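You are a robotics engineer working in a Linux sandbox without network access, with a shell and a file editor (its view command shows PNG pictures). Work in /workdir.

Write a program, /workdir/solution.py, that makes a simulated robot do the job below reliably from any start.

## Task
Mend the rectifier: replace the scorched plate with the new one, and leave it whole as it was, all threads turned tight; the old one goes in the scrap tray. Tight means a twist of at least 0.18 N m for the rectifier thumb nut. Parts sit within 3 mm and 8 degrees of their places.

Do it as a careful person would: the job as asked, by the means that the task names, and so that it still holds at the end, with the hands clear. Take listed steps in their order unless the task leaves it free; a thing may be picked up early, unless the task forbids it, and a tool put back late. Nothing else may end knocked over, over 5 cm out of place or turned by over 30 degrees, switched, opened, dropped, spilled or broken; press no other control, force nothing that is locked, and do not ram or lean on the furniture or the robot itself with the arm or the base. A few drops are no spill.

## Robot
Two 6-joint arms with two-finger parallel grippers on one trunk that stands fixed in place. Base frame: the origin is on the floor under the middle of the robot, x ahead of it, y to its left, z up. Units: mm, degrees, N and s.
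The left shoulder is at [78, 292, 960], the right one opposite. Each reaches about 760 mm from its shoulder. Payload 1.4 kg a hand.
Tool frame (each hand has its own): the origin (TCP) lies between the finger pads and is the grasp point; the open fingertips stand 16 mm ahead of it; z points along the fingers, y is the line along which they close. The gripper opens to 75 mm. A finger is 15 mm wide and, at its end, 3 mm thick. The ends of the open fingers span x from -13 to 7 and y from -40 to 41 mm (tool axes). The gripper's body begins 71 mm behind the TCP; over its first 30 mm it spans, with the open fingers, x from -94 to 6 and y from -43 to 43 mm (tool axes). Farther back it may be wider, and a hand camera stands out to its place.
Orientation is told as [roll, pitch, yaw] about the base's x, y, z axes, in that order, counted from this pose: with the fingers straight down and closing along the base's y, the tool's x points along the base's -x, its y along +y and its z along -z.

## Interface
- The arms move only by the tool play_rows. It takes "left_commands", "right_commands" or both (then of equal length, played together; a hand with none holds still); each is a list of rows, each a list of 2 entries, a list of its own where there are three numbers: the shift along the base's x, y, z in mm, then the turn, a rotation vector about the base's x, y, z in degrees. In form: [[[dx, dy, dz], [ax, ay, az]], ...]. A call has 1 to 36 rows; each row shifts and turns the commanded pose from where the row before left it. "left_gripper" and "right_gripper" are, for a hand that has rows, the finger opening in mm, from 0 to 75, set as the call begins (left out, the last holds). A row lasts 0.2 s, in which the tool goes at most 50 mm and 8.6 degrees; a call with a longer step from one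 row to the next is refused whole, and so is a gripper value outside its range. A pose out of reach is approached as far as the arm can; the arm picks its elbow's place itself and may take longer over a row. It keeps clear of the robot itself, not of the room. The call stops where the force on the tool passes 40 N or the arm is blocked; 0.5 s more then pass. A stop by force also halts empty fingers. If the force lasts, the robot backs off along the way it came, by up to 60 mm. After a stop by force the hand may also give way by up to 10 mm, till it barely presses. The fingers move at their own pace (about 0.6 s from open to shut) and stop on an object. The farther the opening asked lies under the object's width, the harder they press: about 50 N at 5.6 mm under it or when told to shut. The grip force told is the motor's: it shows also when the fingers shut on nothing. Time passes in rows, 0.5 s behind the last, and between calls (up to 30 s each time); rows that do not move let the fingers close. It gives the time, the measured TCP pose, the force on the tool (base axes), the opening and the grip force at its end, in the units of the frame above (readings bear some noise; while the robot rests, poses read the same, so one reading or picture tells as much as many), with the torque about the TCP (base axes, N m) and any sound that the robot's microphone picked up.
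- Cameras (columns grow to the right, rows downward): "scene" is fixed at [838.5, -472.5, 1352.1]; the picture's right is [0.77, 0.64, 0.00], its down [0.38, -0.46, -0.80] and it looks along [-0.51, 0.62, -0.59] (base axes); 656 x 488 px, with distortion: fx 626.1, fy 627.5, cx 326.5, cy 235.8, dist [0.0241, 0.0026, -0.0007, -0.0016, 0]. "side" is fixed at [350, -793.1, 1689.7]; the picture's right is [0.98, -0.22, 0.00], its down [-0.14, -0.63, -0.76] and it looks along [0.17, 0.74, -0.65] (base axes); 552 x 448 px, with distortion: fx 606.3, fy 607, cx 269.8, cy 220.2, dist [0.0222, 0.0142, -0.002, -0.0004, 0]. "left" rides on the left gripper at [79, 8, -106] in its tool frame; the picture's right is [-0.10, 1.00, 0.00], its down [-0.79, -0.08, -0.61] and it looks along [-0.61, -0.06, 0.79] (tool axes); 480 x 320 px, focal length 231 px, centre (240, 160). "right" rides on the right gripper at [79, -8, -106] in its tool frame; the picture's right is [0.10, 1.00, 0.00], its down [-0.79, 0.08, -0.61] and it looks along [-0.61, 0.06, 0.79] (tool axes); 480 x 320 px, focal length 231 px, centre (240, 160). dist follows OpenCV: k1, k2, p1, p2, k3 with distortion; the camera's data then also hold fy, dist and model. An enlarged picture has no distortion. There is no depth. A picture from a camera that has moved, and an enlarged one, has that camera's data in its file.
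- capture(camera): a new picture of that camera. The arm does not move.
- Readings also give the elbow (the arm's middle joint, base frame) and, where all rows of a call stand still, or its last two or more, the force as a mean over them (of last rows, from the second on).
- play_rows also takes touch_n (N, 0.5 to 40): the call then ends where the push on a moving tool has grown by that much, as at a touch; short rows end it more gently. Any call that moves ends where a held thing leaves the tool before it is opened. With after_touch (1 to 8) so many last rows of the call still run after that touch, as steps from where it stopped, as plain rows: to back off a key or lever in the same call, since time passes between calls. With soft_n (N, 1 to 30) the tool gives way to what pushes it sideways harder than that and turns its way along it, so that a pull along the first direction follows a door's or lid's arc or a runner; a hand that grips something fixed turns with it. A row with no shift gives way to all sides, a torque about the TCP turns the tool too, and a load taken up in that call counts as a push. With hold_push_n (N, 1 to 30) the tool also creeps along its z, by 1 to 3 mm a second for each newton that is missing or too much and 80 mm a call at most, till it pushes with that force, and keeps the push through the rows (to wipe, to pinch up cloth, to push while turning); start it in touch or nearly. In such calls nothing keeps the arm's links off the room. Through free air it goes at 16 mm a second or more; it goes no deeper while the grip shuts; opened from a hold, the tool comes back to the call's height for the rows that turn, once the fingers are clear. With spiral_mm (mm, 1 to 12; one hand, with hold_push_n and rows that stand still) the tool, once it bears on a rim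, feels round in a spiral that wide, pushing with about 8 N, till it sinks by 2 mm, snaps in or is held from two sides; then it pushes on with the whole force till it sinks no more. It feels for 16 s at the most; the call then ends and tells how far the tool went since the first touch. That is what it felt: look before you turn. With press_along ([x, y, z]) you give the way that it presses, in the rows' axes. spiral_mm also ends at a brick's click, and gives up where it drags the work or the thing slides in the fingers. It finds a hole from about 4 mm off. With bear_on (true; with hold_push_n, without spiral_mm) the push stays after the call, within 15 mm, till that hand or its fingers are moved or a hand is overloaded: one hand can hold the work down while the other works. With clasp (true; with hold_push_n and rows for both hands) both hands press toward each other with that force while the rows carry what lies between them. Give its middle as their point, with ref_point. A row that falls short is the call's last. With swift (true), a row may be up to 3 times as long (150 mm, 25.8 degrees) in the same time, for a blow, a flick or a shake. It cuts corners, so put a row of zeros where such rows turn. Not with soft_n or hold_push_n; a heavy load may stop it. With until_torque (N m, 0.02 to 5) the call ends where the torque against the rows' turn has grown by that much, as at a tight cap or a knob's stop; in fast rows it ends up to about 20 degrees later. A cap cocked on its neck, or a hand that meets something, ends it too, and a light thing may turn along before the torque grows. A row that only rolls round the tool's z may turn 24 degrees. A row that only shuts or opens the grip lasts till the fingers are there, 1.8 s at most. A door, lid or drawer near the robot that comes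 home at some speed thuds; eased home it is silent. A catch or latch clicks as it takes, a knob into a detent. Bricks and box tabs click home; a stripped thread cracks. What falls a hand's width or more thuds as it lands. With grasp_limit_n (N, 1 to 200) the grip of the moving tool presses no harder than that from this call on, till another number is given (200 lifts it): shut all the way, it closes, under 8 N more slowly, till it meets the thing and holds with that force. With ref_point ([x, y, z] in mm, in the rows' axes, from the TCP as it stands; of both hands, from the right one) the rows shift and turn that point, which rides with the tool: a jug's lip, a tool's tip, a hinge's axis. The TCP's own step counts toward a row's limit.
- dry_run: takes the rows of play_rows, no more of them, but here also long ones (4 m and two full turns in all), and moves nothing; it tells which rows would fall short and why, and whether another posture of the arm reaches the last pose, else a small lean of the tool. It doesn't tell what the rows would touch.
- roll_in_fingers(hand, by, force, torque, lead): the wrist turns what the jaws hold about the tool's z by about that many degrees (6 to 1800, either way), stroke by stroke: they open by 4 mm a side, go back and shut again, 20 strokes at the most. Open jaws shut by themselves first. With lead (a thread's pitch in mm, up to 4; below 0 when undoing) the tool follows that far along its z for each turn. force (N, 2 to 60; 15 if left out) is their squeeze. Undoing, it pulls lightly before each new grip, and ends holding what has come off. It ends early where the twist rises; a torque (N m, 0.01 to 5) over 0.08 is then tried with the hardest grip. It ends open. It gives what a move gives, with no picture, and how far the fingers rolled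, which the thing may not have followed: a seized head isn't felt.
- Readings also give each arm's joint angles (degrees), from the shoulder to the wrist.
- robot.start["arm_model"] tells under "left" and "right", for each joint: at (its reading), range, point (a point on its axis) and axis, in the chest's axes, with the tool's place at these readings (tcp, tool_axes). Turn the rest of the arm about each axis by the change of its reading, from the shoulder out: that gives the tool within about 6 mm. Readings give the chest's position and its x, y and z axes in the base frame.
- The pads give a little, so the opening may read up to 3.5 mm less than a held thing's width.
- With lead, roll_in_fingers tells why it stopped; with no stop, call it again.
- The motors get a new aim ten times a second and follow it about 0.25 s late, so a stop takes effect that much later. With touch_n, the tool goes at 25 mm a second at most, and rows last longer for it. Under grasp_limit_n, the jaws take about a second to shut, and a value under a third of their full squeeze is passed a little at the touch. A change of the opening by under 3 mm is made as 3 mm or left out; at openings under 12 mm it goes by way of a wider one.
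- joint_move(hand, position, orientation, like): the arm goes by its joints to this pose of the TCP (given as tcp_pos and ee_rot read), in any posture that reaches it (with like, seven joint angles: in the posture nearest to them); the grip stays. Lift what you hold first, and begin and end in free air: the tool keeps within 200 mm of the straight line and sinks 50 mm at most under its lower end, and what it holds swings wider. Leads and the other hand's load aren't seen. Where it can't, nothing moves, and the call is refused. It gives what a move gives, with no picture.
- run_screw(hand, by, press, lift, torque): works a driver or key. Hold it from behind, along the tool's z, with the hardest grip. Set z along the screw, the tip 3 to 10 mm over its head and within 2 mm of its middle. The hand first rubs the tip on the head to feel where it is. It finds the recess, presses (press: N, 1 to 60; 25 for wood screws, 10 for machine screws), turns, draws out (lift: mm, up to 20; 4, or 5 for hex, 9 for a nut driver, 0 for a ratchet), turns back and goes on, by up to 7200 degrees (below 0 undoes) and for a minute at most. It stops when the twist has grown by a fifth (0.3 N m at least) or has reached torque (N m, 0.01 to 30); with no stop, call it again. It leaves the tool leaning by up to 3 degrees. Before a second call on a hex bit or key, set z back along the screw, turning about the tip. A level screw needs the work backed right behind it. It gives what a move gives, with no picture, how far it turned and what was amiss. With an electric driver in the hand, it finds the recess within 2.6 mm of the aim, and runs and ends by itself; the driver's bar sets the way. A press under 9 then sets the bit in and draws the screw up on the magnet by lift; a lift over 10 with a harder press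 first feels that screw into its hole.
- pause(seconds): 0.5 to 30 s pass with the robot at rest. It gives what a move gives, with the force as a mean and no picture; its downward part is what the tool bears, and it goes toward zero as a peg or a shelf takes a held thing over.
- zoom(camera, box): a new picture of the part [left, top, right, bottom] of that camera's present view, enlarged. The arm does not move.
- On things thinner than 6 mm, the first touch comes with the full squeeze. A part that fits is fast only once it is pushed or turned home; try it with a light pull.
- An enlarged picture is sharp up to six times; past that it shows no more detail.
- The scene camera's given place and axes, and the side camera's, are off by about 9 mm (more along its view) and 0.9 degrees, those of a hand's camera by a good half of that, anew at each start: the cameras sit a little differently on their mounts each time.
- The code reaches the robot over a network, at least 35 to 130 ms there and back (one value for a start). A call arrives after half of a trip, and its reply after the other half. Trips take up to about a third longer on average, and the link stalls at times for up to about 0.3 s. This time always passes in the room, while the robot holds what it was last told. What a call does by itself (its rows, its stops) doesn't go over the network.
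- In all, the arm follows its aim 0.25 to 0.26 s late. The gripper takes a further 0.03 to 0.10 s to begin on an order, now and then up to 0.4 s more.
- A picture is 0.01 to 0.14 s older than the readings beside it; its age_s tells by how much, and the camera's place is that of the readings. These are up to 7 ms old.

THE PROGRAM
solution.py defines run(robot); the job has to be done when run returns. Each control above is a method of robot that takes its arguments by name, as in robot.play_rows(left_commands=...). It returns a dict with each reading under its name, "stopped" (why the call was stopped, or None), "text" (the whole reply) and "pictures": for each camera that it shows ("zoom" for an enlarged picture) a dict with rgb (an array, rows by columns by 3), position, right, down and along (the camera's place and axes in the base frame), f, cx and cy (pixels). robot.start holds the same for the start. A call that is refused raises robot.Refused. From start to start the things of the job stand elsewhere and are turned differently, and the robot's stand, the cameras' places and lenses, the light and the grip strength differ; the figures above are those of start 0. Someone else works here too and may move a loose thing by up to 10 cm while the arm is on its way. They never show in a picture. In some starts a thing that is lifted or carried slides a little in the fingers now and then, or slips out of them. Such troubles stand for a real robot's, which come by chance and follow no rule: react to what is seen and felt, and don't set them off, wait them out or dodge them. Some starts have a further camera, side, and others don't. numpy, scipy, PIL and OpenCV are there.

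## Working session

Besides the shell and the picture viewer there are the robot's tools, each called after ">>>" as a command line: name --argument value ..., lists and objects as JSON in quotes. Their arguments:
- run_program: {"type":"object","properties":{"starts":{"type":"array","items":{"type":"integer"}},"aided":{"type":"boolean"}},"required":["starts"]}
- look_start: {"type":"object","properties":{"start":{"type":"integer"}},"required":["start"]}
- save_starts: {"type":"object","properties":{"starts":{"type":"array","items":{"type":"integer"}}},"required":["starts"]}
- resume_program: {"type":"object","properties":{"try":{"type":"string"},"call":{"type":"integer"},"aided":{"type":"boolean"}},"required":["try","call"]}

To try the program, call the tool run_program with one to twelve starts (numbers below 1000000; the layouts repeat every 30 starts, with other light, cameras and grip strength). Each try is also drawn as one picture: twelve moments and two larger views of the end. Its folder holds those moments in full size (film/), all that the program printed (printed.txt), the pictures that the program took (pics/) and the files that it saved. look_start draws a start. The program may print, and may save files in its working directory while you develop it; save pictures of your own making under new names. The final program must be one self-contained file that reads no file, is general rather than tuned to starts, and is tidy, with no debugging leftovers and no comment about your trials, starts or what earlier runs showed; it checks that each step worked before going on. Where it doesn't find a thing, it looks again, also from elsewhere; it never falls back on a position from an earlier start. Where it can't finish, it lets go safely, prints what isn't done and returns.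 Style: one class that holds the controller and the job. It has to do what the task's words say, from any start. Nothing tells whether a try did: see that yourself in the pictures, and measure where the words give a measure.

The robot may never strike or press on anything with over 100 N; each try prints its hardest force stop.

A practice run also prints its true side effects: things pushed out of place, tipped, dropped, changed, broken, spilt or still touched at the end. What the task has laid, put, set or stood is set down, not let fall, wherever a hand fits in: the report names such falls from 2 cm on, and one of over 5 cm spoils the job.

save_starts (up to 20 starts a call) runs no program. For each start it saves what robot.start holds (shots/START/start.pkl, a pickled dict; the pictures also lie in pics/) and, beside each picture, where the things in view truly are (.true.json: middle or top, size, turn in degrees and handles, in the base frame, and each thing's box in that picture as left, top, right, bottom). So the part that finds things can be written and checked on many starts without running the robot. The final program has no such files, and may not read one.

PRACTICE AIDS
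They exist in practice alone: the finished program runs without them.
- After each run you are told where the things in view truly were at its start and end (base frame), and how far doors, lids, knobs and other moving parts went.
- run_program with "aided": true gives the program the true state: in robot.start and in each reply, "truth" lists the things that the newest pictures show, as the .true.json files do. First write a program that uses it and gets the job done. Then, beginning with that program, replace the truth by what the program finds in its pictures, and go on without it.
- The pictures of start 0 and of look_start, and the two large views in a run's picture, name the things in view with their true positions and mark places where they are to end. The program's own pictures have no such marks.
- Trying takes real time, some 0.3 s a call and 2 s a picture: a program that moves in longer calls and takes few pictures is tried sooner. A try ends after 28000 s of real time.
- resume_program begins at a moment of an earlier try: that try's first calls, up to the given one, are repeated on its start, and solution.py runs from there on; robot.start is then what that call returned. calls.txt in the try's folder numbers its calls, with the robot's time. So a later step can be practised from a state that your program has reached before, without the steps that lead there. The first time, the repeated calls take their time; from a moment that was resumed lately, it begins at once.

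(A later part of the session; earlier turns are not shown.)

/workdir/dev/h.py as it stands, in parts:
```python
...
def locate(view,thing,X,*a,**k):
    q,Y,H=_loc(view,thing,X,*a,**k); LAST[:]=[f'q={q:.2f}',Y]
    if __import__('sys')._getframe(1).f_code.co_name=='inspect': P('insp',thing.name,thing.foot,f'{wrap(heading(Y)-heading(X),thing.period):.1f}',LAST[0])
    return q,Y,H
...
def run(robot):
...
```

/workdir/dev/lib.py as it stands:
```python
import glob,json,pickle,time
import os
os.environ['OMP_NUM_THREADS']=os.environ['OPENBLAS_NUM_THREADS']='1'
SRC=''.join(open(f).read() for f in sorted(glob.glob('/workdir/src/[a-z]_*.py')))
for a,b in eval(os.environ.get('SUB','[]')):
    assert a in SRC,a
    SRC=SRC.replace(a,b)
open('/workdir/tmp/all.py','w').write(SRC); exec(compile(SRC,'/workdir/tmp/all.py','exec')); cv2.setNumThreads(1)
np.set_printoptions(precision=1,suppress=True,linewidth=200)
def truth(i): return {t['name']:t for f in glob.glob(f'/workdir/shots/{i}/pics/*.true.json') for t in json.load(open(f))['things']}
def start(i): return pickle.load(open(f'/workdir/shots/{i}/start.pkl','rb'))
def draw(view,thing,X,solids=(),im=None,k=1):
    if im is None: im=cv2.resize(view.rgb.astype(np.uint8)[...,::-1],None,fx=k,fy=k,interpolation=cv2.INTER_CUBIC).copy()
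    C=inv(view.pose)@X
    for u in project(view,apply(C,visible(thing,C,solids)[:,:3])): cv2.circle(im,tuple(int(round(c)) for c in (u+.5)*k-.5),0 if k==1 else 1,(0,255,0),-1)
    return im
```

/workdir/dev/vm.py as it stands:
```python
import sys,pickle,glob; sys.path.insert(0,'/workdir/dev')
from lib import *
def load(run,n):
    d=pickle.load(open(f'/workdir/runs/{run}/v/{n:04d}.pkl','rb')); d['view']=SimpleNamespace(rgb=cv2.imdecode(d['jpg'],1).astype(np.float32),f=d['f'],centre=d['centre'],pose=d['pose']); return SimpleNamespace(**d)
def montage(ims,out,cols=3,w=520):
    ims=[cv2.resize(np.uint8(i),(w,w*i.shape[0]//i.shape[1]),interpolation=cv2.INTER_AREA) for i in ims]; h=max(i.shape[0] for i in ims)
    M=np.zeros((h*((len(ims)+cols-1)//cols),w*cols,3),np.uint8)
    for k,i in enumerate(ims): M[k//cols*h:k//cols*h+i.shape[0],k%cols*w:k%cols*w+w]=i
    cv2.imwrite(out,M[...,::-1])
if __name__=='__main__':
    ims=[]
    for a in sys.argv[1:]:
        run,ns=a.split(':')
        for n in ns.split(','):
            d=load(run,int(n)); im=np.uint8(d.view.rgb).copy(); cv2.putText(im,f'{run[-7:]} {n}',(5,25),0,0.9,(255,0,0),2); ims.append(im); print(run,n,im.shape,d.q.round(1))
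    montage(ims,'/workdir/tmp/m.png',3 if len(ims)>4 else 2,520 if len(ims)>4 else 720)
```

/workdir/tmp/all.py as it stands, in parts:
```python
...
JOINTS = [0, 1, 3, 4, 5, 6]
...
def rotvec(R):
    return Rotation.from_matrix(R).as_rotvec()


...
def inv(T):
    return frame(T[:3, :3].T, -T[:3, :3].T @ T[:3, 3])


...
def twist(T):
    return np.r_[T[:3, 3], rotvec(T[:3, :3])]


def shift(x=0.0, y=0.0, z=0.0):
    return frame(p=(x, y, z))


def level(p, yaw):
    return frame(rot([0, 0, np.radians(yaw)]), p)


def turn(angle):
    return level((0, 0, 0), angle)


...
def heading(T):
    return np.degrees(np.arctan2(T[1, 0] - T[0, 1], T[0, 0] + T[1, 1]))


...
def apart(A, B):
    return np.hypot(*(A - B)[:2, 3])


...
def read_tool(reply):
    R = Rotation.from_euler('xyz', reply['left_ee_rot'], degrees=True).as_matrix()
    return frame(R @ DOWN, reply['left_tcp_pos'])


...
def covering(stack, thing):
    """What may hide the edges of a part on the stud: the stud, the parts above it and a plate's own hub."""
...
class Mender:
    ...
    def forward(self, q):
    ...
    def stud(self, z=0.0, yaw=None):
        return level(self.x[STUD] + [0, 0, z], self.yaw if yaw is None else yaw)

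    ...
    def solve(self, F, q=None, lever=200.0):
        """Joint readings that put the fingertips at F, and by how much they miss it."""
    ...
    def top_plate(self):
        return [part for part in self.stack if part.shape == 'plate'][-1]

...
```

```bash
cd /workdir; cat runs/035_start202/printed.txt | cut -c1-200 | head -40; head -24 runs/035_start202/plays.txt; for d in runs/032_*; do echo $d $(grep -m1 -h ' stack \[' $d/printed.txt | cut -c10-50) $(grep -h ' stack \[' $d/printed.txt | sed -n 8p | cut -c10-55); done
```

```text
   0    0.0 recover 
   0    0.0   let_go 
   0    0.0 clear_right_arm 
   1    4.2 calibrate 
   1    4.2   find_stack 
   5    8.1     stack [571.5 216.1 737.9] d [40.5  6.2 15.5] fix [-0. -0. -0.] yaw -45.0 (-1, 0, 1) q=0.93
   7   13.8   stack [583.1 217.1 734.6] d [11.6  1.  -3.3] fix [-0.1 -0.  -0.5] yaw -45.4 (-1, 0, 1) q=0.95
  10   19.4   stack [593.  213.6 725.1] d [ 9.9 -3.5 -9.5] fix [-0.7  0.5 -0.7] yaw -41.3 (-1, 0, 1) q=0.92
  12   25.2   < restate_aim  -> None tip S[-20.9  -3.6 177. ]y12 gap 59.9 F [-5.2, -0.5, -1.0] T -0.08
  13   25.2   stack [591.9 212.6 725.2] d [-1.1 -1.   0.1] fix [0.3 2.1 0.3] yaw -43.1 (-1, 0, 1) q=0.94
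  13   25.2   map_bench 
  20   37.9   calibrate_fingers 
  24   40.0   < calibrate_fingers  -> True 
  27   44.2   stack [591.3 213.7 731.1] d [ 1.1 -0.4 -2.8] fix [-0.9  0.7 -0.7] yaw -41.7 (-1, 0, 1) q=0.93
  27   44.2 survey_bench 
  27   44.2   find scrap tray
  29   49.3     bench scrap tray 100 False S[42.2 26.9  0. ]y32 -> S[-45.9  82.6  -8. ]y88 q=0.23
  30   49.3     bench scrap tray 100 False S[-92.8 -59.1   0. ]y32 -> S[-105.    37.7   -8. ]y91 q=0.09
  31   49.3     bench scrap tray 100 True S[ 128.1 -108.1    0. ]y32 -> S[131.  -50.5   0.4]y64 q=0.57
  31   49.3     look_closely scrap tray 0.6
  33   54.8       bench scrap tray 30 True S[131.4 -50.5   0.2]y-26 -> S[132.3 -57.7  -1.9]y-26 q=0.76
  33   54.8     < look_closely  -> True 
  33   54.8   find new plate
  35   58.2     bench new plate 100 False S[42.2 26.9  0. ]y32 -> S[30.1 24.3 21. ]y90 q=0.43
  36   58.2     bench new plate 100 True S[-92.8 -59.1   0. ]y32 -> S[-157.7   -4.1   17.8]y90 q=0.85
  36   58.2     look_closely new plate 0.6
  38   63.4       bench new plate 30 True S[-157.5   -3.5   16.7]y0 -> S[-156.7   -1.8   15.9]y-0 q=0.94
  38   63.4     < look_closely  -> True 
  38   63.4   map_bench 
  44   72.3 take_apart 
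  44   72.3   bring thumb nut park
  44   72.3     take_off thumb nut
  44   72.3       unscrew 
  47   76.0         find_stack 
  49   83.0           !! play_rows stopped in row 13 (left hand): the arm was blocked; the commanded pose is now the measured one []
  49   83.0         XX find_stack  RuntimeError('stopped in row 13 (left hand): the arm was blocked; the commanded pose is now the measured one') tip S[-106.3  -36.5  207.2]y35 gap 44.0 F [-3.3, -0.5,
  49   83.0       XX unscrew  RuntimeError('stopped in row 13 (left hand): the arm was blocked; the commanded pose is now the measured one') tip S[-106.3  -36.5  207.2]y35 gap 44.0 F [-3.3, -0.5, -0.6
  49   83.0     XX take_off thumb nut RuntimeError('stopped in row 13 (left hand): the arm was blocked; the commanded pose is now the measured one') tip S[-106.3  -36.5  207.2]y35 gap 44.0 F [-3.3, -0
  49   83.0   XX bring thumb nut park RuntimeError('stopped in row 13 (left hand): the arm was blocked; the commanded pose is now the measured one') tip S[-106.3  -36.5  207.2]y35 gap 44.0 F [-3.3, -0
  49   83.0 XX take_apart  RuntimeError('stopped in row 13 (left hand): the arm was blocked; the commanded pose is now the measured one') tip S[-106.3  -36.5  207.2]y35 gap 44.0 F [-3.3, -0.5, -0.6] T
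3 13 [ 7.  26.9 75.8 56.6 90.  -0.2] [-0.26 -0.2   0.36 -0.05  0.01 -0.2 ] [-1.   2.3 -0.3] 75.1 [-0.5, -0.5, 0.3]
6 13 [ 12.2  48.6  44.5  76.7 101.5  41.5] [-0.15 -0.55 -1.21  0.85 -0.29 -0.5 ] [ 0.3  1.  10. ] 59.9 [0.1, -0.4, 1.9]
8 20 [  5.8  54.7  34.   83.4  73.7 -45.1] [ 0.04 -1.25  1.17 -0.82  0.03  0.17] [0.7 0.1 5.6] 59.9 [-2.4, 0.4, -1.7]
11 10 [  7.7  51.1  43.7  73.2  79.8 -23.2] [-0.18 -1.97  2.78 -0.86 -0.27 -0.42] [-4.3 -1.5  4. ] 59.9 [-4.4, 0.6, -1.5]
14 15 [ -2.1  -0.1 124.7  49.5  73.5 -44.6] [0.25 0.54 0.45 0.1  0.21 0.3 ] [-2.3 -3.5 -4.6] 75.1 [-1.2, -0.4, -0.7]
16 7 [  8.1  13.5 108.8  49.   76.3 -34.5] [-0.21  0.34  0.23  0.19  0.16 -0.18] [-3.2  0.1 -3.2] 75.1 [-0.9, 1.1, -0.2]
18 7 [ 15.1  29.2  86.3  53.9  78.3 -27.7] [-0.22  0.15  0.2  -0.21  0.05 -0.13] [-1.1  1.6 -1.9] 75.1 [-0.7, 0.3, 0.6]
20 14 [ 10.7  35.5 109.1  25.9  76.9 -31.9] [0.11 0.24 0.12 0.18 0.06 0.16] [-1.9 -2.  -2.2] 75.1 [0.6, 0.9, -0.7]
21 1 [ 10.8  35.5 109.1  25.8  76.9 -31.9] [0.16 0.24 0.15 0.11 0.08 0.18] [-1.7 -2.2 -2.2] 59.9 [0.0, 0.2, -0.5]
23 1 [ 10.7  35.5 109.1  25.8  76.9 -31.9] [0.11 0.24 0.15 0.11 0.06 0.17] [-1.8 -2.  -2.2] 30.0 [0.8, -0.7, -1.4]
25 17 [  8.4  56.3  38.4  74.1  80.3 -22.6] [ 0.11  1.41 -1.03  0.66  0.1  -0.46] [-0.4 -0.7 -7.8] 59.9 [4.0, -1.1, 2.1]
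28 11 [ 9.  18.7 99.6 48.5 87.3 -2.8] [-0.06 -0.2   1.5  -1.44  0.07 -0.25] [-1.8 -0.2 -5.1] 59.9 [-0.6, 0.6, -0.2]
32 12 [19.3 54.  50.6 62.  87.2 -2.4] [-0.07 -0.23  0.02  0.34 -0.05  0.09] [-1.2 -0.   1.7] 59.9 [-0.2, 0.2, -0.1]
34 12 [ 9.3 18.9 99.  50.2 87.3 -2.6] [ 0.21  0.02  0.95  0.26  0.06 -0.08] [-4.8 -4.5 -4.9] 59.9 [-1.3, -0.5, -1.3]
37 12 [ -2.2  25.5 113.6  28.4  87.5  -2.2] [0.12 0.15 0.39 0.1  0.27 0.3 ] [-2.5 -2.7 -2.7] 59.9 [-1.2, -0.1, 0.5]
39 14 [ -2.2  -2.3 123.6  50.9  73.6 -44.2] [-0.02 -0.48 -0.02  0.17  0.08  0.27] [-0.3  0.   2.3] 75.1 [-1.0, -0.5, 1.0]
41 9 [  8.2  12.4 108.   50.1  76.3 -34.6] [-0.04  0.05  0.36 -0.01 -0.05 -0.36] [-1.8 -0.8 -2. ] 75.1 [-1.2, -0.5, -0.9]
43 7 [ 15.   28.5  85.2  55.2  78.5 -27.8] [ 0.02 -0.13  0.43 -0.29  0.12 -0.1 ] [-0.8 -0.1 -1. ] 75.1 [0.0, -0.3, 0.3]
45 10 [  8.   64.7  24.7  83.4  76.4 -34.2] [ 0.02  2.18 -0.32  1.31  0.13  0.29] [ -6.8  -4.5 -18.6] 44.0 [4.1, -0.8, -0.1]
49 13 [ 5.5 21.8 83.7 58.9 87.2 -3.1] [0. 0. 0. 0. 0. 0.] [0. 0. 0.] 44.0 [-3.3, -0.5, -0.6]
50 10 [ 8.8 62.7 27.5 80.1 86.2 -4.9] [-0.14  5.87 -7.16  5.06 -0.14  0.06] [ -4.9  -2.2 -20.6] 47.0 [4.3, -0.2, 0.1]
53 11 [  8.   64.2  23.7  84.   76.3 -34.1] [ 0.15  2.54 -1.28  1.36  0.02  0.4 ] [ -3.7  -4.4 -17.4] 47.0 [2.4, 0.1, -0.6]
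58 12 [ 5.7 22.  83.3 59.2 87.3 -2.8] [0. 0. 0. 0. 0. 0.] [0. 0. 0.] 47.0 [-2.7, -0.9, -0.2]
59 10 [ 8.9 62.6 27.6 80.2 86.3 -4.7] [-0.05  5.82 -7.08  5.08 -0.05  0.25] [ -4.8  -2.9 -20.5] 47.0 [3.4, -0.2, 0.1]
runs/032_start120 .9 stack [548.7 149. 734.7] d [ 0.4 .3 stack [548.9 146.4 738.9] d [ 0. -
runs/032_start122 .7 stack [500.3 177.5 736.9] d [-11.6 .0 stack [505.6 176.9 739.2] d [-0.1 -
runs/032_start124 .6 stack [512.9 118.2 742.8] d [-0.5 .2 stack [511.3 113.5 740.1] d [-0.5
runs/032_start128 .7 stack [550.2 130.8 738.6] d [ 5.3 .8 stack [552.3 135. 738.8] d [0.1 0.
runs/032_start132 .9 stack [517. 33.2 733.5] d [ 3.1 .7 stack [514. 37.6 738.4] d [-0.1
runs/032_start136 .9 stack [392.6 61.9 736.9] d [-8.4 .6 stack [400.3 67.3 740.2] d [0.4 0.
runs/032_start137 .5 stack [404.5 60.4 734.9] d [-7.7 .6 stack [404.6 63.7 738.5] d [0.2 0.
runs/032_start141 .7 stack [519.4 24.7 738.1] d [ 3.2 .5 stack [516.4 31.6 738.4] d [-0.1 -
runs/032_start143 .5 stack [494.8 197.8 732.5] d [ 21.9 .3 stack [493.9 198.4 736.8] d [-0.1 -
runs/032_start145 .3 stack [428.9 115.5 740.8] d [-1. .4 stack [440.3 107.7 738.9] d [0.4 0.
runs/032_start147 .1 stack [428.6 64. 733.7] d [ 26.7 .3 stack [427.5 64.7 737.4] d [ 0.3 -
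runs/032_start149 .6 stack [476.8 208.3 732.1] d [-15.5 .6 stack [469.1 210.6 740.1] d [-0.1
```

```bash
cd /workdir; cat > tmp/ch.py <<'E'
import sys; sys.path.insert(0,'/workdir/dev')
from lib import *
np.set_printoptions(precision=3)
for i in range(30):
    s=start(i); t=truth(i)
    class R: start=s
    m=Mender(R); T=m.forward(np.array(s['left_joint angles'])[JOINTS])[0]; d=twist(inv(T)@read_tool(s))
    n=t['rectifier thumb nut']; p=np.array(n.get('middle') or n.get('top'))
    print(i,s['chest position'],np.array(s['chest axes'])[0],np.array(s['chest axes'])[2],'fk err',d[:3].round(1),np.degrees(d[3:]).round(1),'stud',p[:2].round(),'dist',round(np.hypot(*(p[:2]-m.pivots[0,:2]))), s['left_joint angles'])
E
python tmp/ch.py
```

```text
Traceback (most recent call last):
  File "/workdir/tmp/ch.py", line 9, in <module>
    print(i,s['chest position'],np.array(s['chest axes'])[0],np.array(s['chest axes'])[2],'fk err',d[:3].round(1),np.degrees(d[3:]).round(1),'stud',p[:2].round(),'dist',round(np.hypot(*(p[:2]-m.pivots[0,:2]))), s['left_joint angles'])
                                                                                                                                                    ~^^^^
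IndexError: too many indices for array: array is 0-dimensional, but 1 were indexed
```

```bash
cd /workdir; python - <<'E'
import sys; sys.path.insert(0,'/workdir/dev')
from lib import *
print(truth(22)['rectifier thumb nut'])
E
```

```text
{'name': 'rectifier thumb nut', 'centre': [548.0, 209.0, 867.0], 'size': [26.0, 26.0, 14.0], 'yaw': -45.0, 'tilt': 0, 'foot_top_z': [860.0, 874.0], 'box': [216, 218, 231, 232]}
```

```bash
cd /workdir; sed -i "s/n.get('middle') or n.get('top')/n['centre']/" tmp/ch.py; python tmp/ch.py
```

```text
0 [0.1, 0.1, 960.2] [1. 0. 0.] [0. 0. 1.] fk err [ 0.1 -0.   0.2] [-0.  -0.1 -0.1] stud [548. 138.] dist 514 [24.7, 5.1, 0.0, 90.3, 84.7, 90.5, 24.0]
1 [0.1, 0.0, 960.0] [1. 0. 0.] [0. 0. 1.] fk err [0.1 0.5 0.5] [-0.1  0.  -0.1] stud [513. 103.] dist 494 [16.2, 13.3, 0.0, 88.2, 78.3, 90.4, 15.7]
2 [-0.1, 0.1, 959.8] [1. 0. 0.] [0. 0. 1.] fk err [-0.1 -0.1 -0.1] [-0.  0. -0.] stud [513. 173.] dist 471 [7.4, 1.6, 0.0, 101.6, 76.7, 89.3, 7.1]
3 [0.0, 0.0, 959.9] [1. 0. 0.] [0. 0. 1.] fk err [ 0.2 -0.1 -0. ] [-0.   0.   0.1] stud [477. 209.] dist 427 [5.1, -1.0, 0.0, 104.3, 76.6, 90.1, 4.8]
4 [0.0, 0.0, 959.9] [1. 0. 0.] [0. 0. 1.] fk err [ 0.2 -0.1 -0.2] [0.  0.1 0. ] stud [513. 103.] dist 494 [16.0, 13.1, 0.0, 88.5, 78.2, 90.6, 15.6]
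5 [-0.0, 0.2, 959.9] [1. 0. 0.] [0. 0. 1.] fk err [ 0.1  0.2 -0.1] [-0.   0.1  0. ] stud [477. 138.] dist 447 [24.5, 5.2, 0.0, 88.4, 86.3, 89.7, 24.0]
6 [-0.0, -0.0, 960.1] [1. 0. 0.] [0. 0. 1.] fk err [0.1 0.5 0.1] [ 0.  0. -0.] stud [513. 173.] dist 470 [7.5, 2.0, 0.0, 101.3, 76.7, 89.3, 7.4]
7 [-0.2, -0.2, 960.1] [1. 0. 0.] [0. 0. 1.] fk err [ 0.  -0.2  0.1] [0.1 0.1 0. ] stud [513. 173.] dist 471 [7.5, 2.0, 0.0, 101.3, 76.6, 90.5, 7.3]
8 [-0.0, -0.1, 960.1] [1. 0. 0.] [0. 0. 1.] fk err [ 0.1  0.1 -0.1] [0. 0. 0.] stud [548. 138.] dist 514 [24.5, 4.7, 0.0, 90.5, 84.7, 90.6, 23.8]
9 [0.0, -0.0, 959.9] [1. 0. 0.] [0. 0. 1.] fk err [-0.1  0.2 -0. ] [-0.  -0.  -0.1] stud [513. 173.] dist 470 [11.6, 7.1, 0.0, 95.7, 77.1, 89.5, 11.3]
10 [0.0, 0.1, 960.0] [1. 0. 0.] [0. 0. 1.] fk err [ 0.4 -0.1  0.2] [0. 0. 0.] stud [477.  67.] dist 478 [26.5, 7.5, 0.0, 95.2, 77.0, 90.4, 26.0]
11 [0.1, -0.1, 959.9] [1. 0. 0.] [0. 0. 1.] fk err [-0.2  0.2 -0.1] [ 0. -0.  0.] stud [513. 103.] dist 494 [25.8, 6.4, 0.0, 96.5, 77.1, 90.0, 25.3]
12 [0.0, 0.1, 959.9] [1. 0. 0.] [0. 0. 1.] fk err [ 0.  -0.5 -0.1] [ 0.1 -0.   0.1] stud [513.  32.] dist 526 [27.8, 9.7, 0.0, 92.6, 77.5, 89.3, 27.2]
13 [0.1, 0.0, 960.1] [1. 0. 0.] [0. 0. 1.] fk err [-0.  -0.2  0.2] [-0.  0. -0.] stud [477. 209.] dist 427 [9.8, 4.8, 0.0, 98.5, 77.9, 90.7, 9.4]
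14 [-0.0, 0.0, 960.1] [1. 0. 0.] [0. 0. 1.] fk err [ 0.1  0.2 -0. ] [-0. -0. -0.] stud [442. 103.] dist 430 [13.5, 9.7, 0.0, 92.7, 77.5, 89.5, 13.1]
15 [0.1, 0.1, 960.0] [1. 0. 0.] [0. 0. 1.] fk err [0.1 0.  0. ] [-0.  0.  0.] stud [548. 209.] dist 496 [5.2, -0.9, 0.0, 104.1, 76.5, 89.3, 5.1]
16 [-0.0, -0.0, 960.0] [1. 0. 0.] [0. 0. 1.] fk err [ 0.1 -0.1 -0.3] [ 0.  0. -0.] stud [407.  67.] dist 418 [26.3, 7.1, 0.0, 95.7, 77.1, 90.1, 25.6]
17 [-0.1, 0.1, 960.0] [1. 0. 0.] [0. 0. 1.] fk err [0.4 0.1 0.1] [-0.1  0.   0.1] stud [407.  67.] dist 418 [27.5, 9.3, 0.0, 93.1, 77.5, 89.4, 27.1]
18 [0.0, 0.0, 960.0] [1. 0. 0.] [0. 0. 1.] fk err [0.3 0.  0.2] [-0.  0. -0.] stud [477. 138.] dist 447 [6.4, 0.5, 0.0, 102.8, 76.6, 90.5, 6.0]
19 [-0.0, -0.0, 960.0] [1. 0. 0.] [0. 0. 1.] fk err [ 0.1 -0.1 -0.1] [-0.   0.   0.1] stud [442.  32.] dist 467 [26.8, 8.6, 0.0, 94.2, 77.4, 89.3, 26.5]
20 [0.1, -0.1, 959.9] [1. 0. 0.] [0. 0. 1.] fk err [0.4 0.3 0. ] [-0.1  0.1 -0.1] stud [477. 209.] dist 427 [3.8, -2.3, 0.0, 105.8, 76.7, 89.3, 3.6]
21 [0.2, 0.0, 960.1] [1. 0. 0.] [0. 0. 1.] fk err [ 0.4 -0.2  0.3] [0. 0. 0.] stud [513.  32.] dist 526 [27.8, 9.8, 0.0, 92.5, 77.5, 89.9, 27.3]
22 [-0.0, 0.1, 960.1] [1. 0. 0.] [0. 0. 1.] fk err [ 0.2 -0.1 -0.3] [ 0.  -0.1  0.1] stud [548. 209.] dist 496 [6.3, 0.4, 0.0, 102.9, 77.6, 89.4, 6.1]
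23 [0.0, -0.1, 960.1] [1. 0. 0.] [0. 0. 1.] fk err [ 0.2  0.3 -0.2] [-0.  -0.1 -0. ] stud [477. 209.] dist 427 [-6.8, 3.0, 0.0, 100.6, 76.7, 90.2, -7.6]
24 [0.0, -0.0, 960.0] [1. 0. 0.] [0. 0. 1.] fk err [0.3 0.3 0.3] [-0.   0.1 -0.1] stud [442. 103.] dist 430 [5.9, 10.9, 0.0, 91.2, 77.8, 90.5, 5.5]
25 [0.1, 0.1, 960.1] [1. 0. 0.] [0. 0. 1.] fk err [ 0.3 -0.3  0. ] [ 0. -0. -0.] stud [442. 103.] dist 430 [22.3, 1.6, 0.0, 92.3, 86.2, 90.4, 21.9]
26 [0.1, -0.0, 960.1] [1. 0. 0.] [0. 0. 1.] fk err [ 0.3  0.3 -0.2] [ 0.  -0.  -0.1] stud [477. 138.] dist 447 [23.9, 3.5, 0.0, 94.8, 81.6, 90.5, 23.3]
27 [0.2, -0.1, 959.9] [1. 0. 0.] [0. 0. 1.] fk err [ 0.2  0.1 -0. ] [-0.  -0.1  0. ] stud [407.  67.] dist 418 [15.0, 12.0, 0.0, 90.2, 79.0, 90.4, 14.8]
28 [-0.0, 0.0, 960.1] [1. 0. 0.] [0. 0. 1.] fk err [ 0.  -0.   0.1] [ 0.   0.1 -0. ] stud [477. 138.] dist 447 [14.3, 10.8, 0.0, 91.4, 77.8, 89.4, 13.9]
29 [-0.1, -0.0, 960.3] [1. 0. 0.] [0. 0. 1.] fk err [-0.2  0.5  0.5] [ 0.   0.1 -0. ] stud [477. 209.] dist 427 [-2.0, 10.7, 0.0, 91.3, 77.8, 90.4, -2.7]
```

```bash
cd /workdir; cat > tmp/ch2.py <<'E'
import sys; sys.path.insert(0,'/workdir/dev')
from lib import *
np.set_printoptions(precision=3)
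for i in range(30):
    s=start(i); t=truth(i)
    class R: start=s
    m=Mender(R); p=s['pictures']['left']
    print(i,p['rgb'].shape,round(p['f'],1),p['cx'],p['cy'],[k for k in p if k not in('rgb','f','cx','cy','position','right','down','along')],m.mount[:3,3].round(1),m.mount[:3,2].round(2),m.mount[:3,0].round(2),list(s['pictures']))
E
python tmp/ch2.py; python dev/vm.py 035_start172:4,5,7,9,10,12,21,26,55
```

```text
0 (320, 480, 3) 231.3 240.0 160.0 ['age_s'] [  79.1    9.2 -106.6] [-0.61 -0.06  0.79] [-0.1  1.  -0. ] ['scene', 'right', 'left', 'side']
1 (320, 480, 3) 231.3 240.0 160.0 ['age_s'] [  77.9    8.5 -106.6] [-0.61 -0.06  0.79] [-0.1  1.  -0. ] ['scene', 'right', 'left', 'side']
2 (320, 480, 3) 231.3 240.0 160.0 ['age_s'] [  78.5    8.3 -106.4] [-0.61 -0.06  0.79] [-0.1  1.   0. ] ['scene', 'right', 'left', 'side']
3 (320, 480, 3) 231.3 240.0 160.0 ['age_s'] [  79.4    8.6 -106.3] [-0.61 -0.06  0.79] [-0.1  1.   0. ] ['scene', 'right', 'left', 'side']
4 (320, 480, 3) 231.3 240.0 160.0 ['age_s'] [  80.8    8.2 -106.1] [-0.61 -0.06  0.79] [-0.1  1.   0. ] ['scene', 'right', 'left', 'side']
5 (320, 480, 3) 231.3 240.0 160.0 ['age_s'] [  80.4    7.1 -106.3] [-0.61 -0.06  0.79] [-0.1  1.  -0. ] ['scene', 'right', 'left', 'side']
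6 (320, 480, 3) 231.3 240.0 160.0 ['age_s'] [  79.9    6.6 -106. ] [-0.61 -0.06  0.79] [-0.1  1.  -0. ] ['scene', 'right', 'left', 'side']
7 (320, 480, 3) 231.3 240.0 160.0 ['age_s'] [  79.2    6.9 -106.3] [-0.61 -0.06  0.79] [-0.1  1.  -0. ] ['scene', 'right', 'left', 'side']
8 (320, 480, 3) 231.3 240.0 160.0 ['age_s'] [  79.3    8.8 -106.1] [-0.61 -0.06  0.79] [-0.1  1.  -0. ] ['scene', 'right', 'left', 'side']
9 (320, 480, 3) 231.3 240.0 160.0 ['age_s'] [  80.7    7.6 -106.4] [-0.61 -0.06  0.79] [-0.1  1.   0. ] ['scene', 'right', 'left', 'side']
10 (320, 480, 3) 231.3 240.0 160.0 ['age_s'] [  78.7    7.  -106.5] [-0.61 -0.06  0.79] [-0.1  1.  -0. ] ['scene', 'right', 'left', 'side']
11 (320, 480, 3) 231.3 240.0 160.0 ['age_s'] [  80.7    7.4 -106.4] [-0.61 -0.06  0.79] [-0.1  1.   0. ] ['scene', 'right', 'left', 'side']
12 (320, 480, 3) 231.3 240.0 160.0 ['age_s'] [  79.3    9.3 -106.4] [-0.61 -0.06  0.79] [-0.1  1.  -0. ] ['scene', 'right', 'left', 'side']
13 (320, 480, 3) 231.3 240.0 160.0 ['age_s'] [  80.     7.  -106.3] [-0.61 -0.06  0.79] [-0.1  1.   0. ] ['scene', 'right', 'left', 'side']
14 (320, 480, 3) 231.3 240.0 160.0 ['age_s'] [  80.7    7.2 -106.2] [-0.61 -0.06  0.79] [-0.1  1.  -0. ] ['scene', 'right', 'left', 'side']
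15 (320, 480, 3) 231.3 240.0 160.0 ['age_s'] [  78.9    8.3 -106.2] [-0.61 -0.06  0.79] [-0.1  1.  -0. ] ['scene', 'right', 'left', 'side']
16 (320, 480, 3) 231.3 240.0 160.0 ['age_s'] [  80.     9.  -106.1] [-0.61 -0.06  0.79] [-0.1  1.  -0. ] ['scene', 'right', 'left', 'side']
17 (320, 480, 3) 231.3 240.0 160.0 ['age_s'] [  78.2    7.2 -106.3] [-0.61 -0.06  0.79] [-0.1  1.   0. ] ['scene', 'right', 'left', 'side']
18 (320, 480, 3) 231.3 240.0 160.0 ['age_s'] [  78.9    7.1 -106.4] [-0.61 -0.06  0.79] [-0.1  1.  -0. ] ['scene', 'right', 'left', 'side']
19 (320, 480, 3) 231.3 240.0 160.0 ['age_s'] [  79.6    8.6 -106.2] [-0.61 -0.06  0.79] [-0.1  1.  -0. ] ['scene', 'right', 'left', 'side']
20 (320, 480, 3) 231.3 240.0 160.0 ['age_s'] [  78.8    9.  -106.3] [-0.61 -0.06  0.79] [-0.1  1.   0. ] ['scene', 'right', 'left', 'side']
21 (320, 480, 3) 231.3 240.0 160.0 ['age_s'] [  78.8    6.7 -106.3] [-0.61 -0.06  0.79] [-0.1  1.   0. ] ['scene', 'right', 'left', 'side']
22 (320, 480, 3) 231.3 240.0 160.0 ['age_s'] [  80.1    6.8 -106.1] [-0.61 -0.06  0.79] [-0.1  1.  -0. ] ['scene', 'right', 'left', 'side']
23 (320, 480, 3) 231.3 240.0 160.0 ['age_s'] [  79.9    7.  -106.1] [-0.61 -0.06  0.79] [-0.1  1.   0. ] ['scene', 'right', 'left', 'side']
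24 (320, 480, 3) 231.3 240.0 160.0 ['age_s'] [  81.2    6.9 -104.9] [-0.61 -0.06  0.79] [-0.1  1.  -0. ] ['scene', 'right', 'left', 'side']
25 (320, 480, 3) 231.3 240.0 160.0 ['age_s'] [  78.8    8.9 -106.4] [-0.61 -0.06  0.79] [-0.1  1.   0. ] ['scene', 'right', 'left', 'side']
26 (320, 480, 3) 231.3 240.0 160.0 ['age_s'] [  79.5    6.8 -106.1] [-0.61 -0.06  0.79] [-0.1  1.  -0. ] ['scene', 'right', 'left', 'side']
27 (320, 480, 3) 231.3 240.0 160.0 ['age_s'] [  78.8    7.3 -106.5] [-0.61 -0.06  0.79] [-0.1  1.  -0. ] ['scene', 'right', 'left', 'side']
28 (320, 480, 3) 231.3 240.0 160.0 ['age_s'] [  78.6    7.1 -106.4] [-0.61 -0.06  0.79] [-0.1  1.  -0. ] ['scene', 'right', 'left', 'side']
29 (320, 480, 3) 231.3 240.0 160.0 ['age_s'] [  79.5    8.8 -106.3] [-0.61 -0.06  0.79] [-0.1  1.  -0. ] ['scene', 'right', 'left', 'side']
035_start172 4 (320, 480, 3) [ 9.3 27.2 75.2 56.8 89.8 -0. ]
035_start172 5 (320, 480, 3) [ 9.3 27.2 75.2 56.8 89.8 -0. ]
035_start172 7 (320, 480, 3) [ 12.7  50.6  41.8  77.9 101.6  41.8]
035_start172 9 (320, 480, 3) [  6.   57.6  30.3  84.9  73.7 -45.6]
035_start172 10 (320, 480, 3) [  6.   57.6  30.3  84.9  73.7 -45.6]
035_start172 12 (320, 480, 3) [  7.9  52.9  41.6  73.4  79.4 -23.8]
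035_start172 21 (320, 480, 3) [ 12.2  36.  111.   23.6  77.1 -30. ]
035_start172 26 (320, 480, 3) [  8.4  54.9  39.5  73.3  79.9 -22.5]
035_start172 55 (320, 480, 3) [  8.   65.4  22.5  84.6  76.1 -34.2]
```

View /workdir/tmp/m.png

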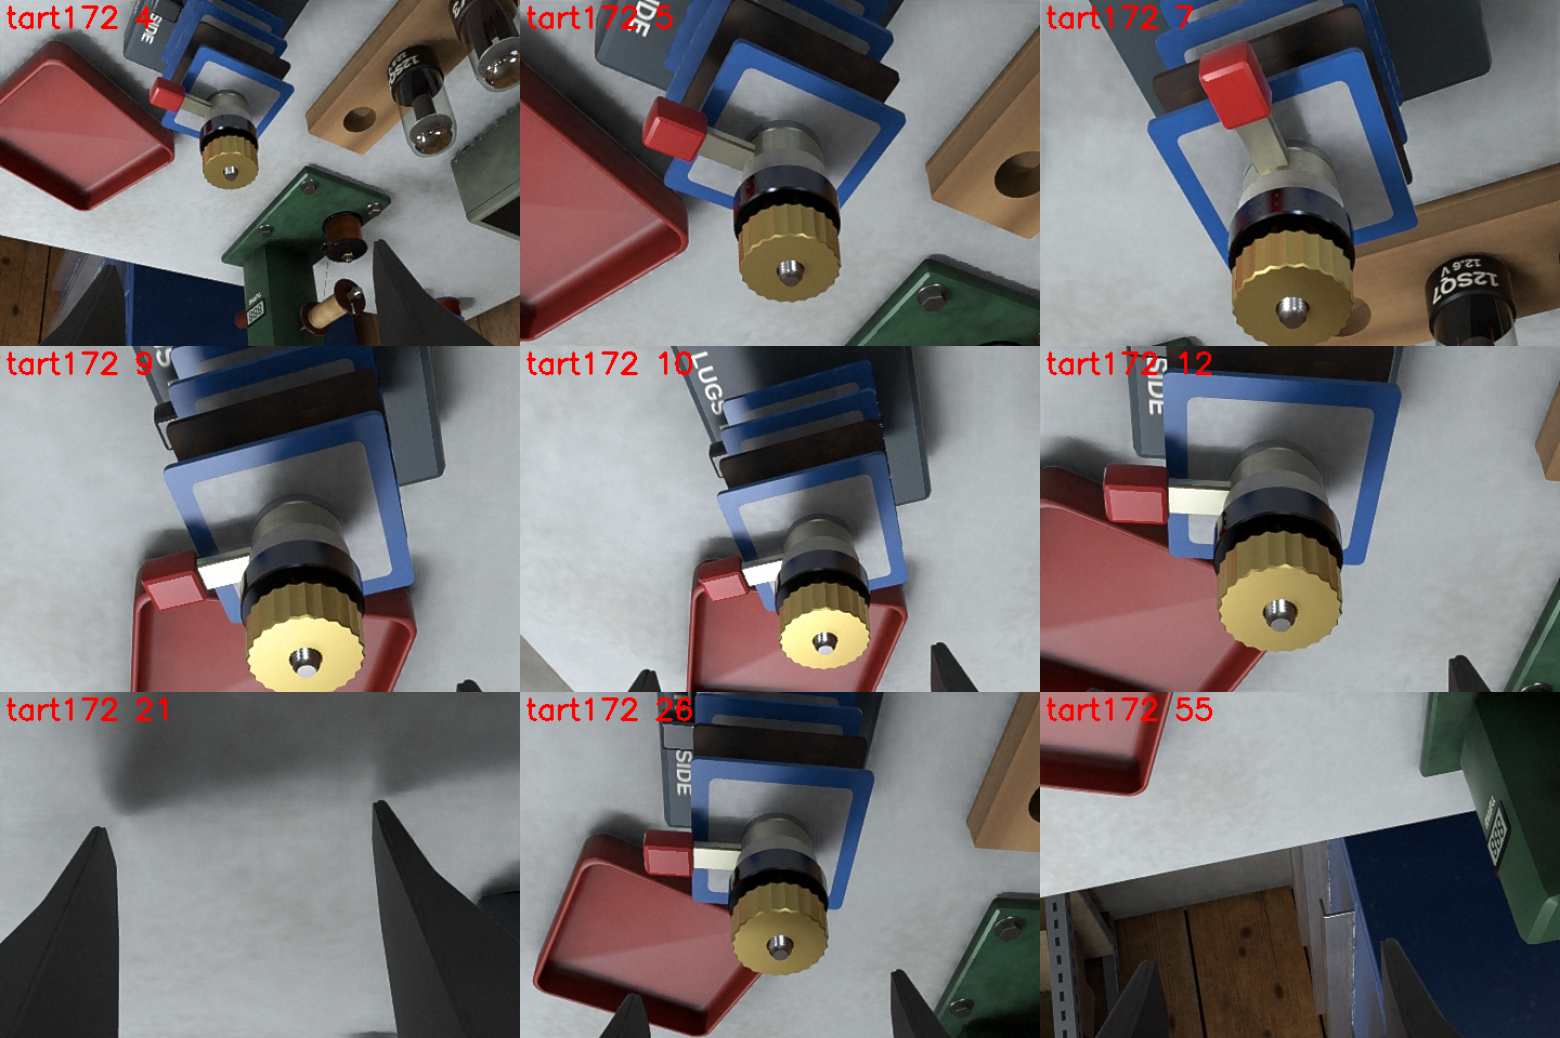

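```bash
cd /workdir; cat > tmp/err.py <<'E'
import sys,glob,os; sys.path.insert(0,'/workdir/dev')
from vm import *
def run_(run,N=200):
    i=int(run.split('start')[1])%30; s=start(i); t=truth(i); c=t['rectifier thumb nut']['centre']
    class R: start=s
    m=Mender(R); x0=np.zeros(24); print(run,c,m.limits.T)
    for f in sorted(glob.glob(f'/workdir/runs/{run}/v/*.pkl'))[:N]:
        d=load(run,int(os.path.basename(f)[:4]))
        if len(d.stack)<11 or apart(d.X,d.stud)>5 and d.half!=90: continue
        pl=m.top_plate()
        q,X,H=locate(d.view,pl,d.stud@shift(z=88) if d.half!=90 else d.X,30 if d.half!=90 else 80,(20,20,.1),np.linspace(-12,12,5),solids=covering(m.stack,pl))
        if q<0.8: print(f[-8:-4],'q',round(q,2)); continue
        X=X@turn(-90*round((heading(X)+45)/90))
        C=level((c[0],c[1],828),-45)@inv(inv(d.view.pose)@X)
        Ttrue=C@inv(m.mount); Tread=m.forward(d.q)[0]
        qt=d.q.copy()
        for _ in range(20):
            T,J=m.forward(qt); e=np.r_[Ttrue[:3,3]-T[:3,3],rotvec(Ttrue[:3,:3]@T[:3,:3].T)]; qt=qt+np.clip(np.linalg.solve(J,e),-5,5)
        print(f[-8:-4],d.q.round(1),'dpos',(Ttrue-Tread)[:3,3],'drot',np.degrees(rotvec(Ttrue[:3,:3]@Tread[:3,:3].T)),'dq',qt-d.q)
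for r in sys.argv[1:]: run_(r,30)
E
python tmp/err.py 035_start172 035_start202 032_start124 032_start128
```

```text
035_start172 [548.0, 209.0, 867.0] [[-146.  -86.   25.  -86.    4. -116.]
 [ 171.  116.  173.   86.  176.  116.]]
0004 q 0.41
0005 [ 9.3 27.2 75.2 56.8 89.8 -0. ] dpos [-1.9 -0.2 15.2] drot [ 0.9 -7.1 -0.3] dq [ 0.9 -7.1  8.3 -8.   2.1 -0.3]
0007 [ 12.7  50.6  41.8  77.9 101.6  41.8] dpos [-8.6 -1.7  7.6] drot [ 0.5 -7.2 -0.7] dq [  1.2 -12.7  21.  -15.2   2.2  -0. ]
0009 [  6.   57.6  30.3  84.9  73.7 -45.6] dpos [-10.1  -0.9   4.1] drot [ 1.3 -7.2 -0.9] dq [  1.  -16.2  28.7 -19.3   2.1  -0.3]
0010 [  6.   57.6  30.3  84.9  73.7 -45.6] dpos [-12.8  -0.7   0.9] drot [ 1.6 -6.5 -0.9] dq [  1.1 -16.2  29.3 -19.3   2.3  -0.3]
0012 [  7.9  52.9  41.6  73.4  79.4 -23.8] dpos [-6.7  0.6  6.8] drot [ 1.  -7.2 -0.6] dq [  0.8 -12.5  21.1 -15.5   2.   -0.4]
0025 q 0.6
0026 [  8.4  54.9  39.5  73.3  79.9 -22.5] dpos [-7.6 -1.4  5.3] drot [ 1.3 -6.5 -0.8] dq [  1.1 -12.2  21.1 -15.1   2.3  -0.3]
0055 q 0.18
0056 q 0.17
035_start202 [548.0, 209.0, 867.0] [[-146.  -86.   25.  -86.    4. -116.]
 [ 171.  116.  173.   86.  176.  116.]]
0004 [ 7.  26.9 75.8 56.6 90.  -0.2] dpos [ 0.5 -4.1  9.6] drot [ 1.4 -5.6 -0.2] dq [ 1.4 -5.1  6.3 -6.6  2.5  0.3]
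0005 [ 7.  26.9 75.8 56.6 90.  -0.2] dpos [-0.4 -4.4  8.4] drot [ 1.4 -6.2 -0. ] dq [ 1.5 -5.8  7.8 -7.9  2.6  0.5]
0007 [ 12.2  48.6  44.5  76.7 101.5  41.5] dpos [-4.2 -4.8  1.1] drot [ 0.1 -6.5 -0.4] dq [  1.2 -10.2  17.9 -14.    1.7   0.5]
0009 [  5.8  54.7  34.   83.4  73.7 -45.1] dpos [-11.9  -4.9  -3.1] drot [ 2.2 -6.7 -0.6] dq [  1.8 -15.   27.6 -19.2   3.1   0.7]
0010 [  5.8  54.7  34.   83.4  73.7 -45.1] dpos [-11.9  -5.   -3.1] drot [ 2.3 -6.6 -0.5] dq [  1.9 -15.   27.6 -19.1   3.3   0.8]
0013 [  7.7  51.8  41.8  73.8  79.9 -23.2] dpos [-8.  -3.9 -0.2] drot [ 1.7 -6.5 -0.1] dq [  1.5 -11.7  21.2 -15.7   2.9   0.6]
0026 q 0.33
0027 [  8.4  56.3  38.4  74.1  80.3 -22.6] dpos [-9.9 -5.2 -2.8] drot [ 1.6 -6.  -0.5] dq [  1.7 -12.3  23.2 -16.7   2.7   0.5]
0046 q 0.06
0047 q 0.37
0063 [  8.   59.9  27.7  79.7  76.5 -34.1] dpos [-22.3  -3.6  -3. ] drot [ 1.5 -7.7 -0.2] dq [  1.8 -20.9  39.3 -25.8   3.    0.8]
032_start124 [513.0, 103.0, 867.0] [[-146.  -86.   25.  -86.    4. -116.]
 [ 171.  116.  173.   86.  176.  116.]]
0004 [21.4 21.9 83.  54.6 90.1  0.5] dpos [ 4.5  4.1 -5.6] drot [ 5.   0.5 -4.5] dq [ 1.   2.8 -2.9  2.3  3.  -4.8]
0005 [21.4 21.9 83.  54.6 90.1  0.5] dpos [ 4.3  3.6 -6.5] drot [ 5.   0.2 -4.4] dq [ 1.1  2.5 -2.3  1.6  3.2 -4.6]
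0007 [25.1 38.4 61.4 63.1 99.3 42.4] dpos [ 1.9  4.9 -7.2] drot [ 5.   1.1 -4.6] dq [ 0.7  3.4 -4.3  3.2  2.8 -4.9]
0009 [ 19.   40.1  59.1  65.   72.4 -43.3] dpos [ 4.1 -2.5 -7.7] drot [ 4.4 -1.1 -4.6] dq [ 1.6  2.7 -3.2  2.1  3.6 -4.2]
0011 [ 20.8  37.4  67.2  56.1  79.6 -16.8] dpos [ 4.   0.6 -8.7] drot [ 4.8 -0.7 -4.4] dq [ 1.4  2.7 -2.9  1.9  3.5 -4.4]
0024 [ 21.5  39.1  66.7  53.   80.2 -15.2] dpos [ 3.8 -0.6 -8.2] drot [ 5.  -0.9 -4.3] dq [ 1.5  2.8 -3.3  2.2  3.6 -4.4]
0026 [ 24.1  43.5  59.8  61.  101.3  48.7] dpos [ 1.2  4.9 -7.1] drot [ 4.8  1.4 -4.7] dq [ 0.6  3.4 -4.6  3.4  2.7 -5. ]
0028 [ 20.8  43.6  59.5  60.7  73.  -40.3] dpos [ 4.  -2.6 -7.4] drot [ 4.5 -1.3 -4.6] dq [ 1.6  2.9 -3.8  2.5  3.7 -4.3]
0047 [ 21.6  40.6  64.6  53.8  79.9 -16.1] dpos [ 4.6 -0.4 -7.8] drot [ 5.  -1.1 -4.2] dq [ 1.5  2.8 -3.4  2.1  3.8 -4.4]
0049 [ 20.3  47.7  52.9  69.6  68.8 -60.9] dpos [ 4.2 -3.8 -7.7] drot [ 3.8 -1.3 -4.9] dq [ 1.6  3.1 -4.2  2.6  3.4 -4.1]
0060 [ 20.3  47.8  58.   64.1  68.8 -60.6] dpos [ 3.3 -3.4 -7.7] drot [ 3.8 -1.5 -4.8] dq [ 1.6  2.5 -3.1  2.   3.5 -4.1]
0067 [ 20.3  47.8  57.7  64.6  68.8 -60.8] dpos [ 3.3 -3.9 -7.6] drot [ 3.8 -1.5 -4.8] dq [ 1.7  2.5 -3.2  2.   3.5 -4. ]
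0074 [ 20.4  47.7  57.7  64.6  68.7 -60.8] dpos [ 3.2 -3.6 -7. ] drot [ 3.8 -1.5 -4.8] dq [ 1.6  2.5 -3.2  2.1  3.5 -4. ]
0087 [ 20.4  47.8  57.   65.4  68.8 -60.7] dpos [ 3.6 -3.2 -7. ] drot [ 3.7 -1.3 -4.8] dq [ 1.5  2.8 -3.8  2.5  3.3 -4.1]
0103 [ 20.5  47.7  56.7  65.4  68.7 -60.6] dpos [ 3.6 -3.4 -7.3] drot [ 3.8 -1.2 -4.7] dq [ 1.5  3.  -4.   2.6  3.4 -4. ]
032_start128 [548.0, 138.0, 867.0] [[-146.  -86.   25.  -86.    4. -116.]
 [ 171.  116.  173.   86.  176.  116.]]
0004 q 0.71
0005 [27.5 41.2 52.6 65.5 90.   0.5] dpos [ 1.4 -0.5 -1.2] drot [-1.2 -0.2  3. ] dq [-0.3 -0.7  1.6 -1.6  0.   2.9]
0007 [ 22.3  49.4  46.1  71.6 104.1  40.6] dpos [ 1.7  1.  -2.2] drot [-1.4 -1.   2.9] dq [-0.5 -1.5  3.3 -2.6 -0.3  2.6]
0009 [ 15.8  51.7  41.1  75.2  75.7 -47.1] dpos [ 0.8 -2.  -1. ] drot [-0.6  0.2  3. ] dq [ 0.  -0.2  0.6 -1.2  0.1  3.1]
0011 [ 17.   46.2  53.1  63.1  82.9 -23.2] dpos [ 1.9  0.6 -1.3] drot [-1.3 -0.1  3.1] dq [-0.5 -0.4  1.1 -1.5 -0.3  2.9]
0024 [ 17.6  47.9  51.8  61.4  83.4 -22. ] dpos [ 0.9 -1.2 -0.8] drot [-1.1 -0.1  2.9] dq [-0.2 -0.5  1.2 -1.5 -0.1  3. ]
0026 [ 19.9  55.8  38.5  72.4 104.4  41.7] dpos [ 2.2  3.3 -2.1] drot [-1.4 -1.1  3.1] dq [-0.7 -2.   4.3 -3.1 -0.4  2.6]
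0028 [ 17.1  54.6  40.4  71.3  76.2 -46.8] dpos [ 0.6 -1.8 -1.3] drot [-1.   0.3  2.9] dq [-0.1 -0.1  0.6 -1.2 -0.3  3. ]
0045 [ 17.7  50.1  47.5  63.6  81.6 -28.3] dpos [ 0.7 -1.6 -0.8] drot [-1.1 -0.2  3. ] dq [-0.1 -0.7  1.7 -1.9 -0.   3.1]
0047 [ 16.7  57.9  34.9  76.2  73.8 -57.1] dpos [ 0.3 -1.7 -1. ] drot [-0.6  0.1  3. ] dq [ 0.  -0.9  2.1 -2.1 -0.   3.3]
0062 [ 16.8  57.6  40.6  70.9  73.6 -57.1] dpos [ 0.  -1.9 -0.9] drot [-0.6  0.1  3. ] dq [ 0.1 -0.8  1.8 -2.   0.1  3.3]
0069 [ 16.7  57.8  40.5  71.3  73.6 -57.5] dpos [-0.  -1.7 -1. ] drot [-0.7  0.1  3.1] dq [ 0.  -0.9  2.  -2.2 -0.1  3.4]
0078 [ 16.8  57.4  40.5  71.5  73.7 -57.4] dpos [-0.2 -2.  -1. ] drot [-0.7  0.1  3.1] dq [ 0.  -0.9  2.1 -2.2 -0.1  3.4]
0091 [ 16.6  57.3  41.1  71.2  73.7 -57.5] dpos [ 0.1 -1.7 -0.4] drot [-0.7  0.1  3.1] dq [ 0.  -0.9  1.8 -2.  -0.   3.3]
0105 [ 16.7  57.4  39.3  72.4  73.7 -57.6] dpos [ 0.  -2.2 -0.1] drot [-0.7  0.1  3.1] dq [ 0.1 -0.9  1.8 -2.   0.   3.4]
0125 [ 16.7  57.4  40.   72.1  73.7 -57.2] dpos [-0.2 -2.  -0.4] drot [-0.7  0.1  3.1] dq [ 0.  -0.9  1.8 -1.9 -0.1  3.3]
```

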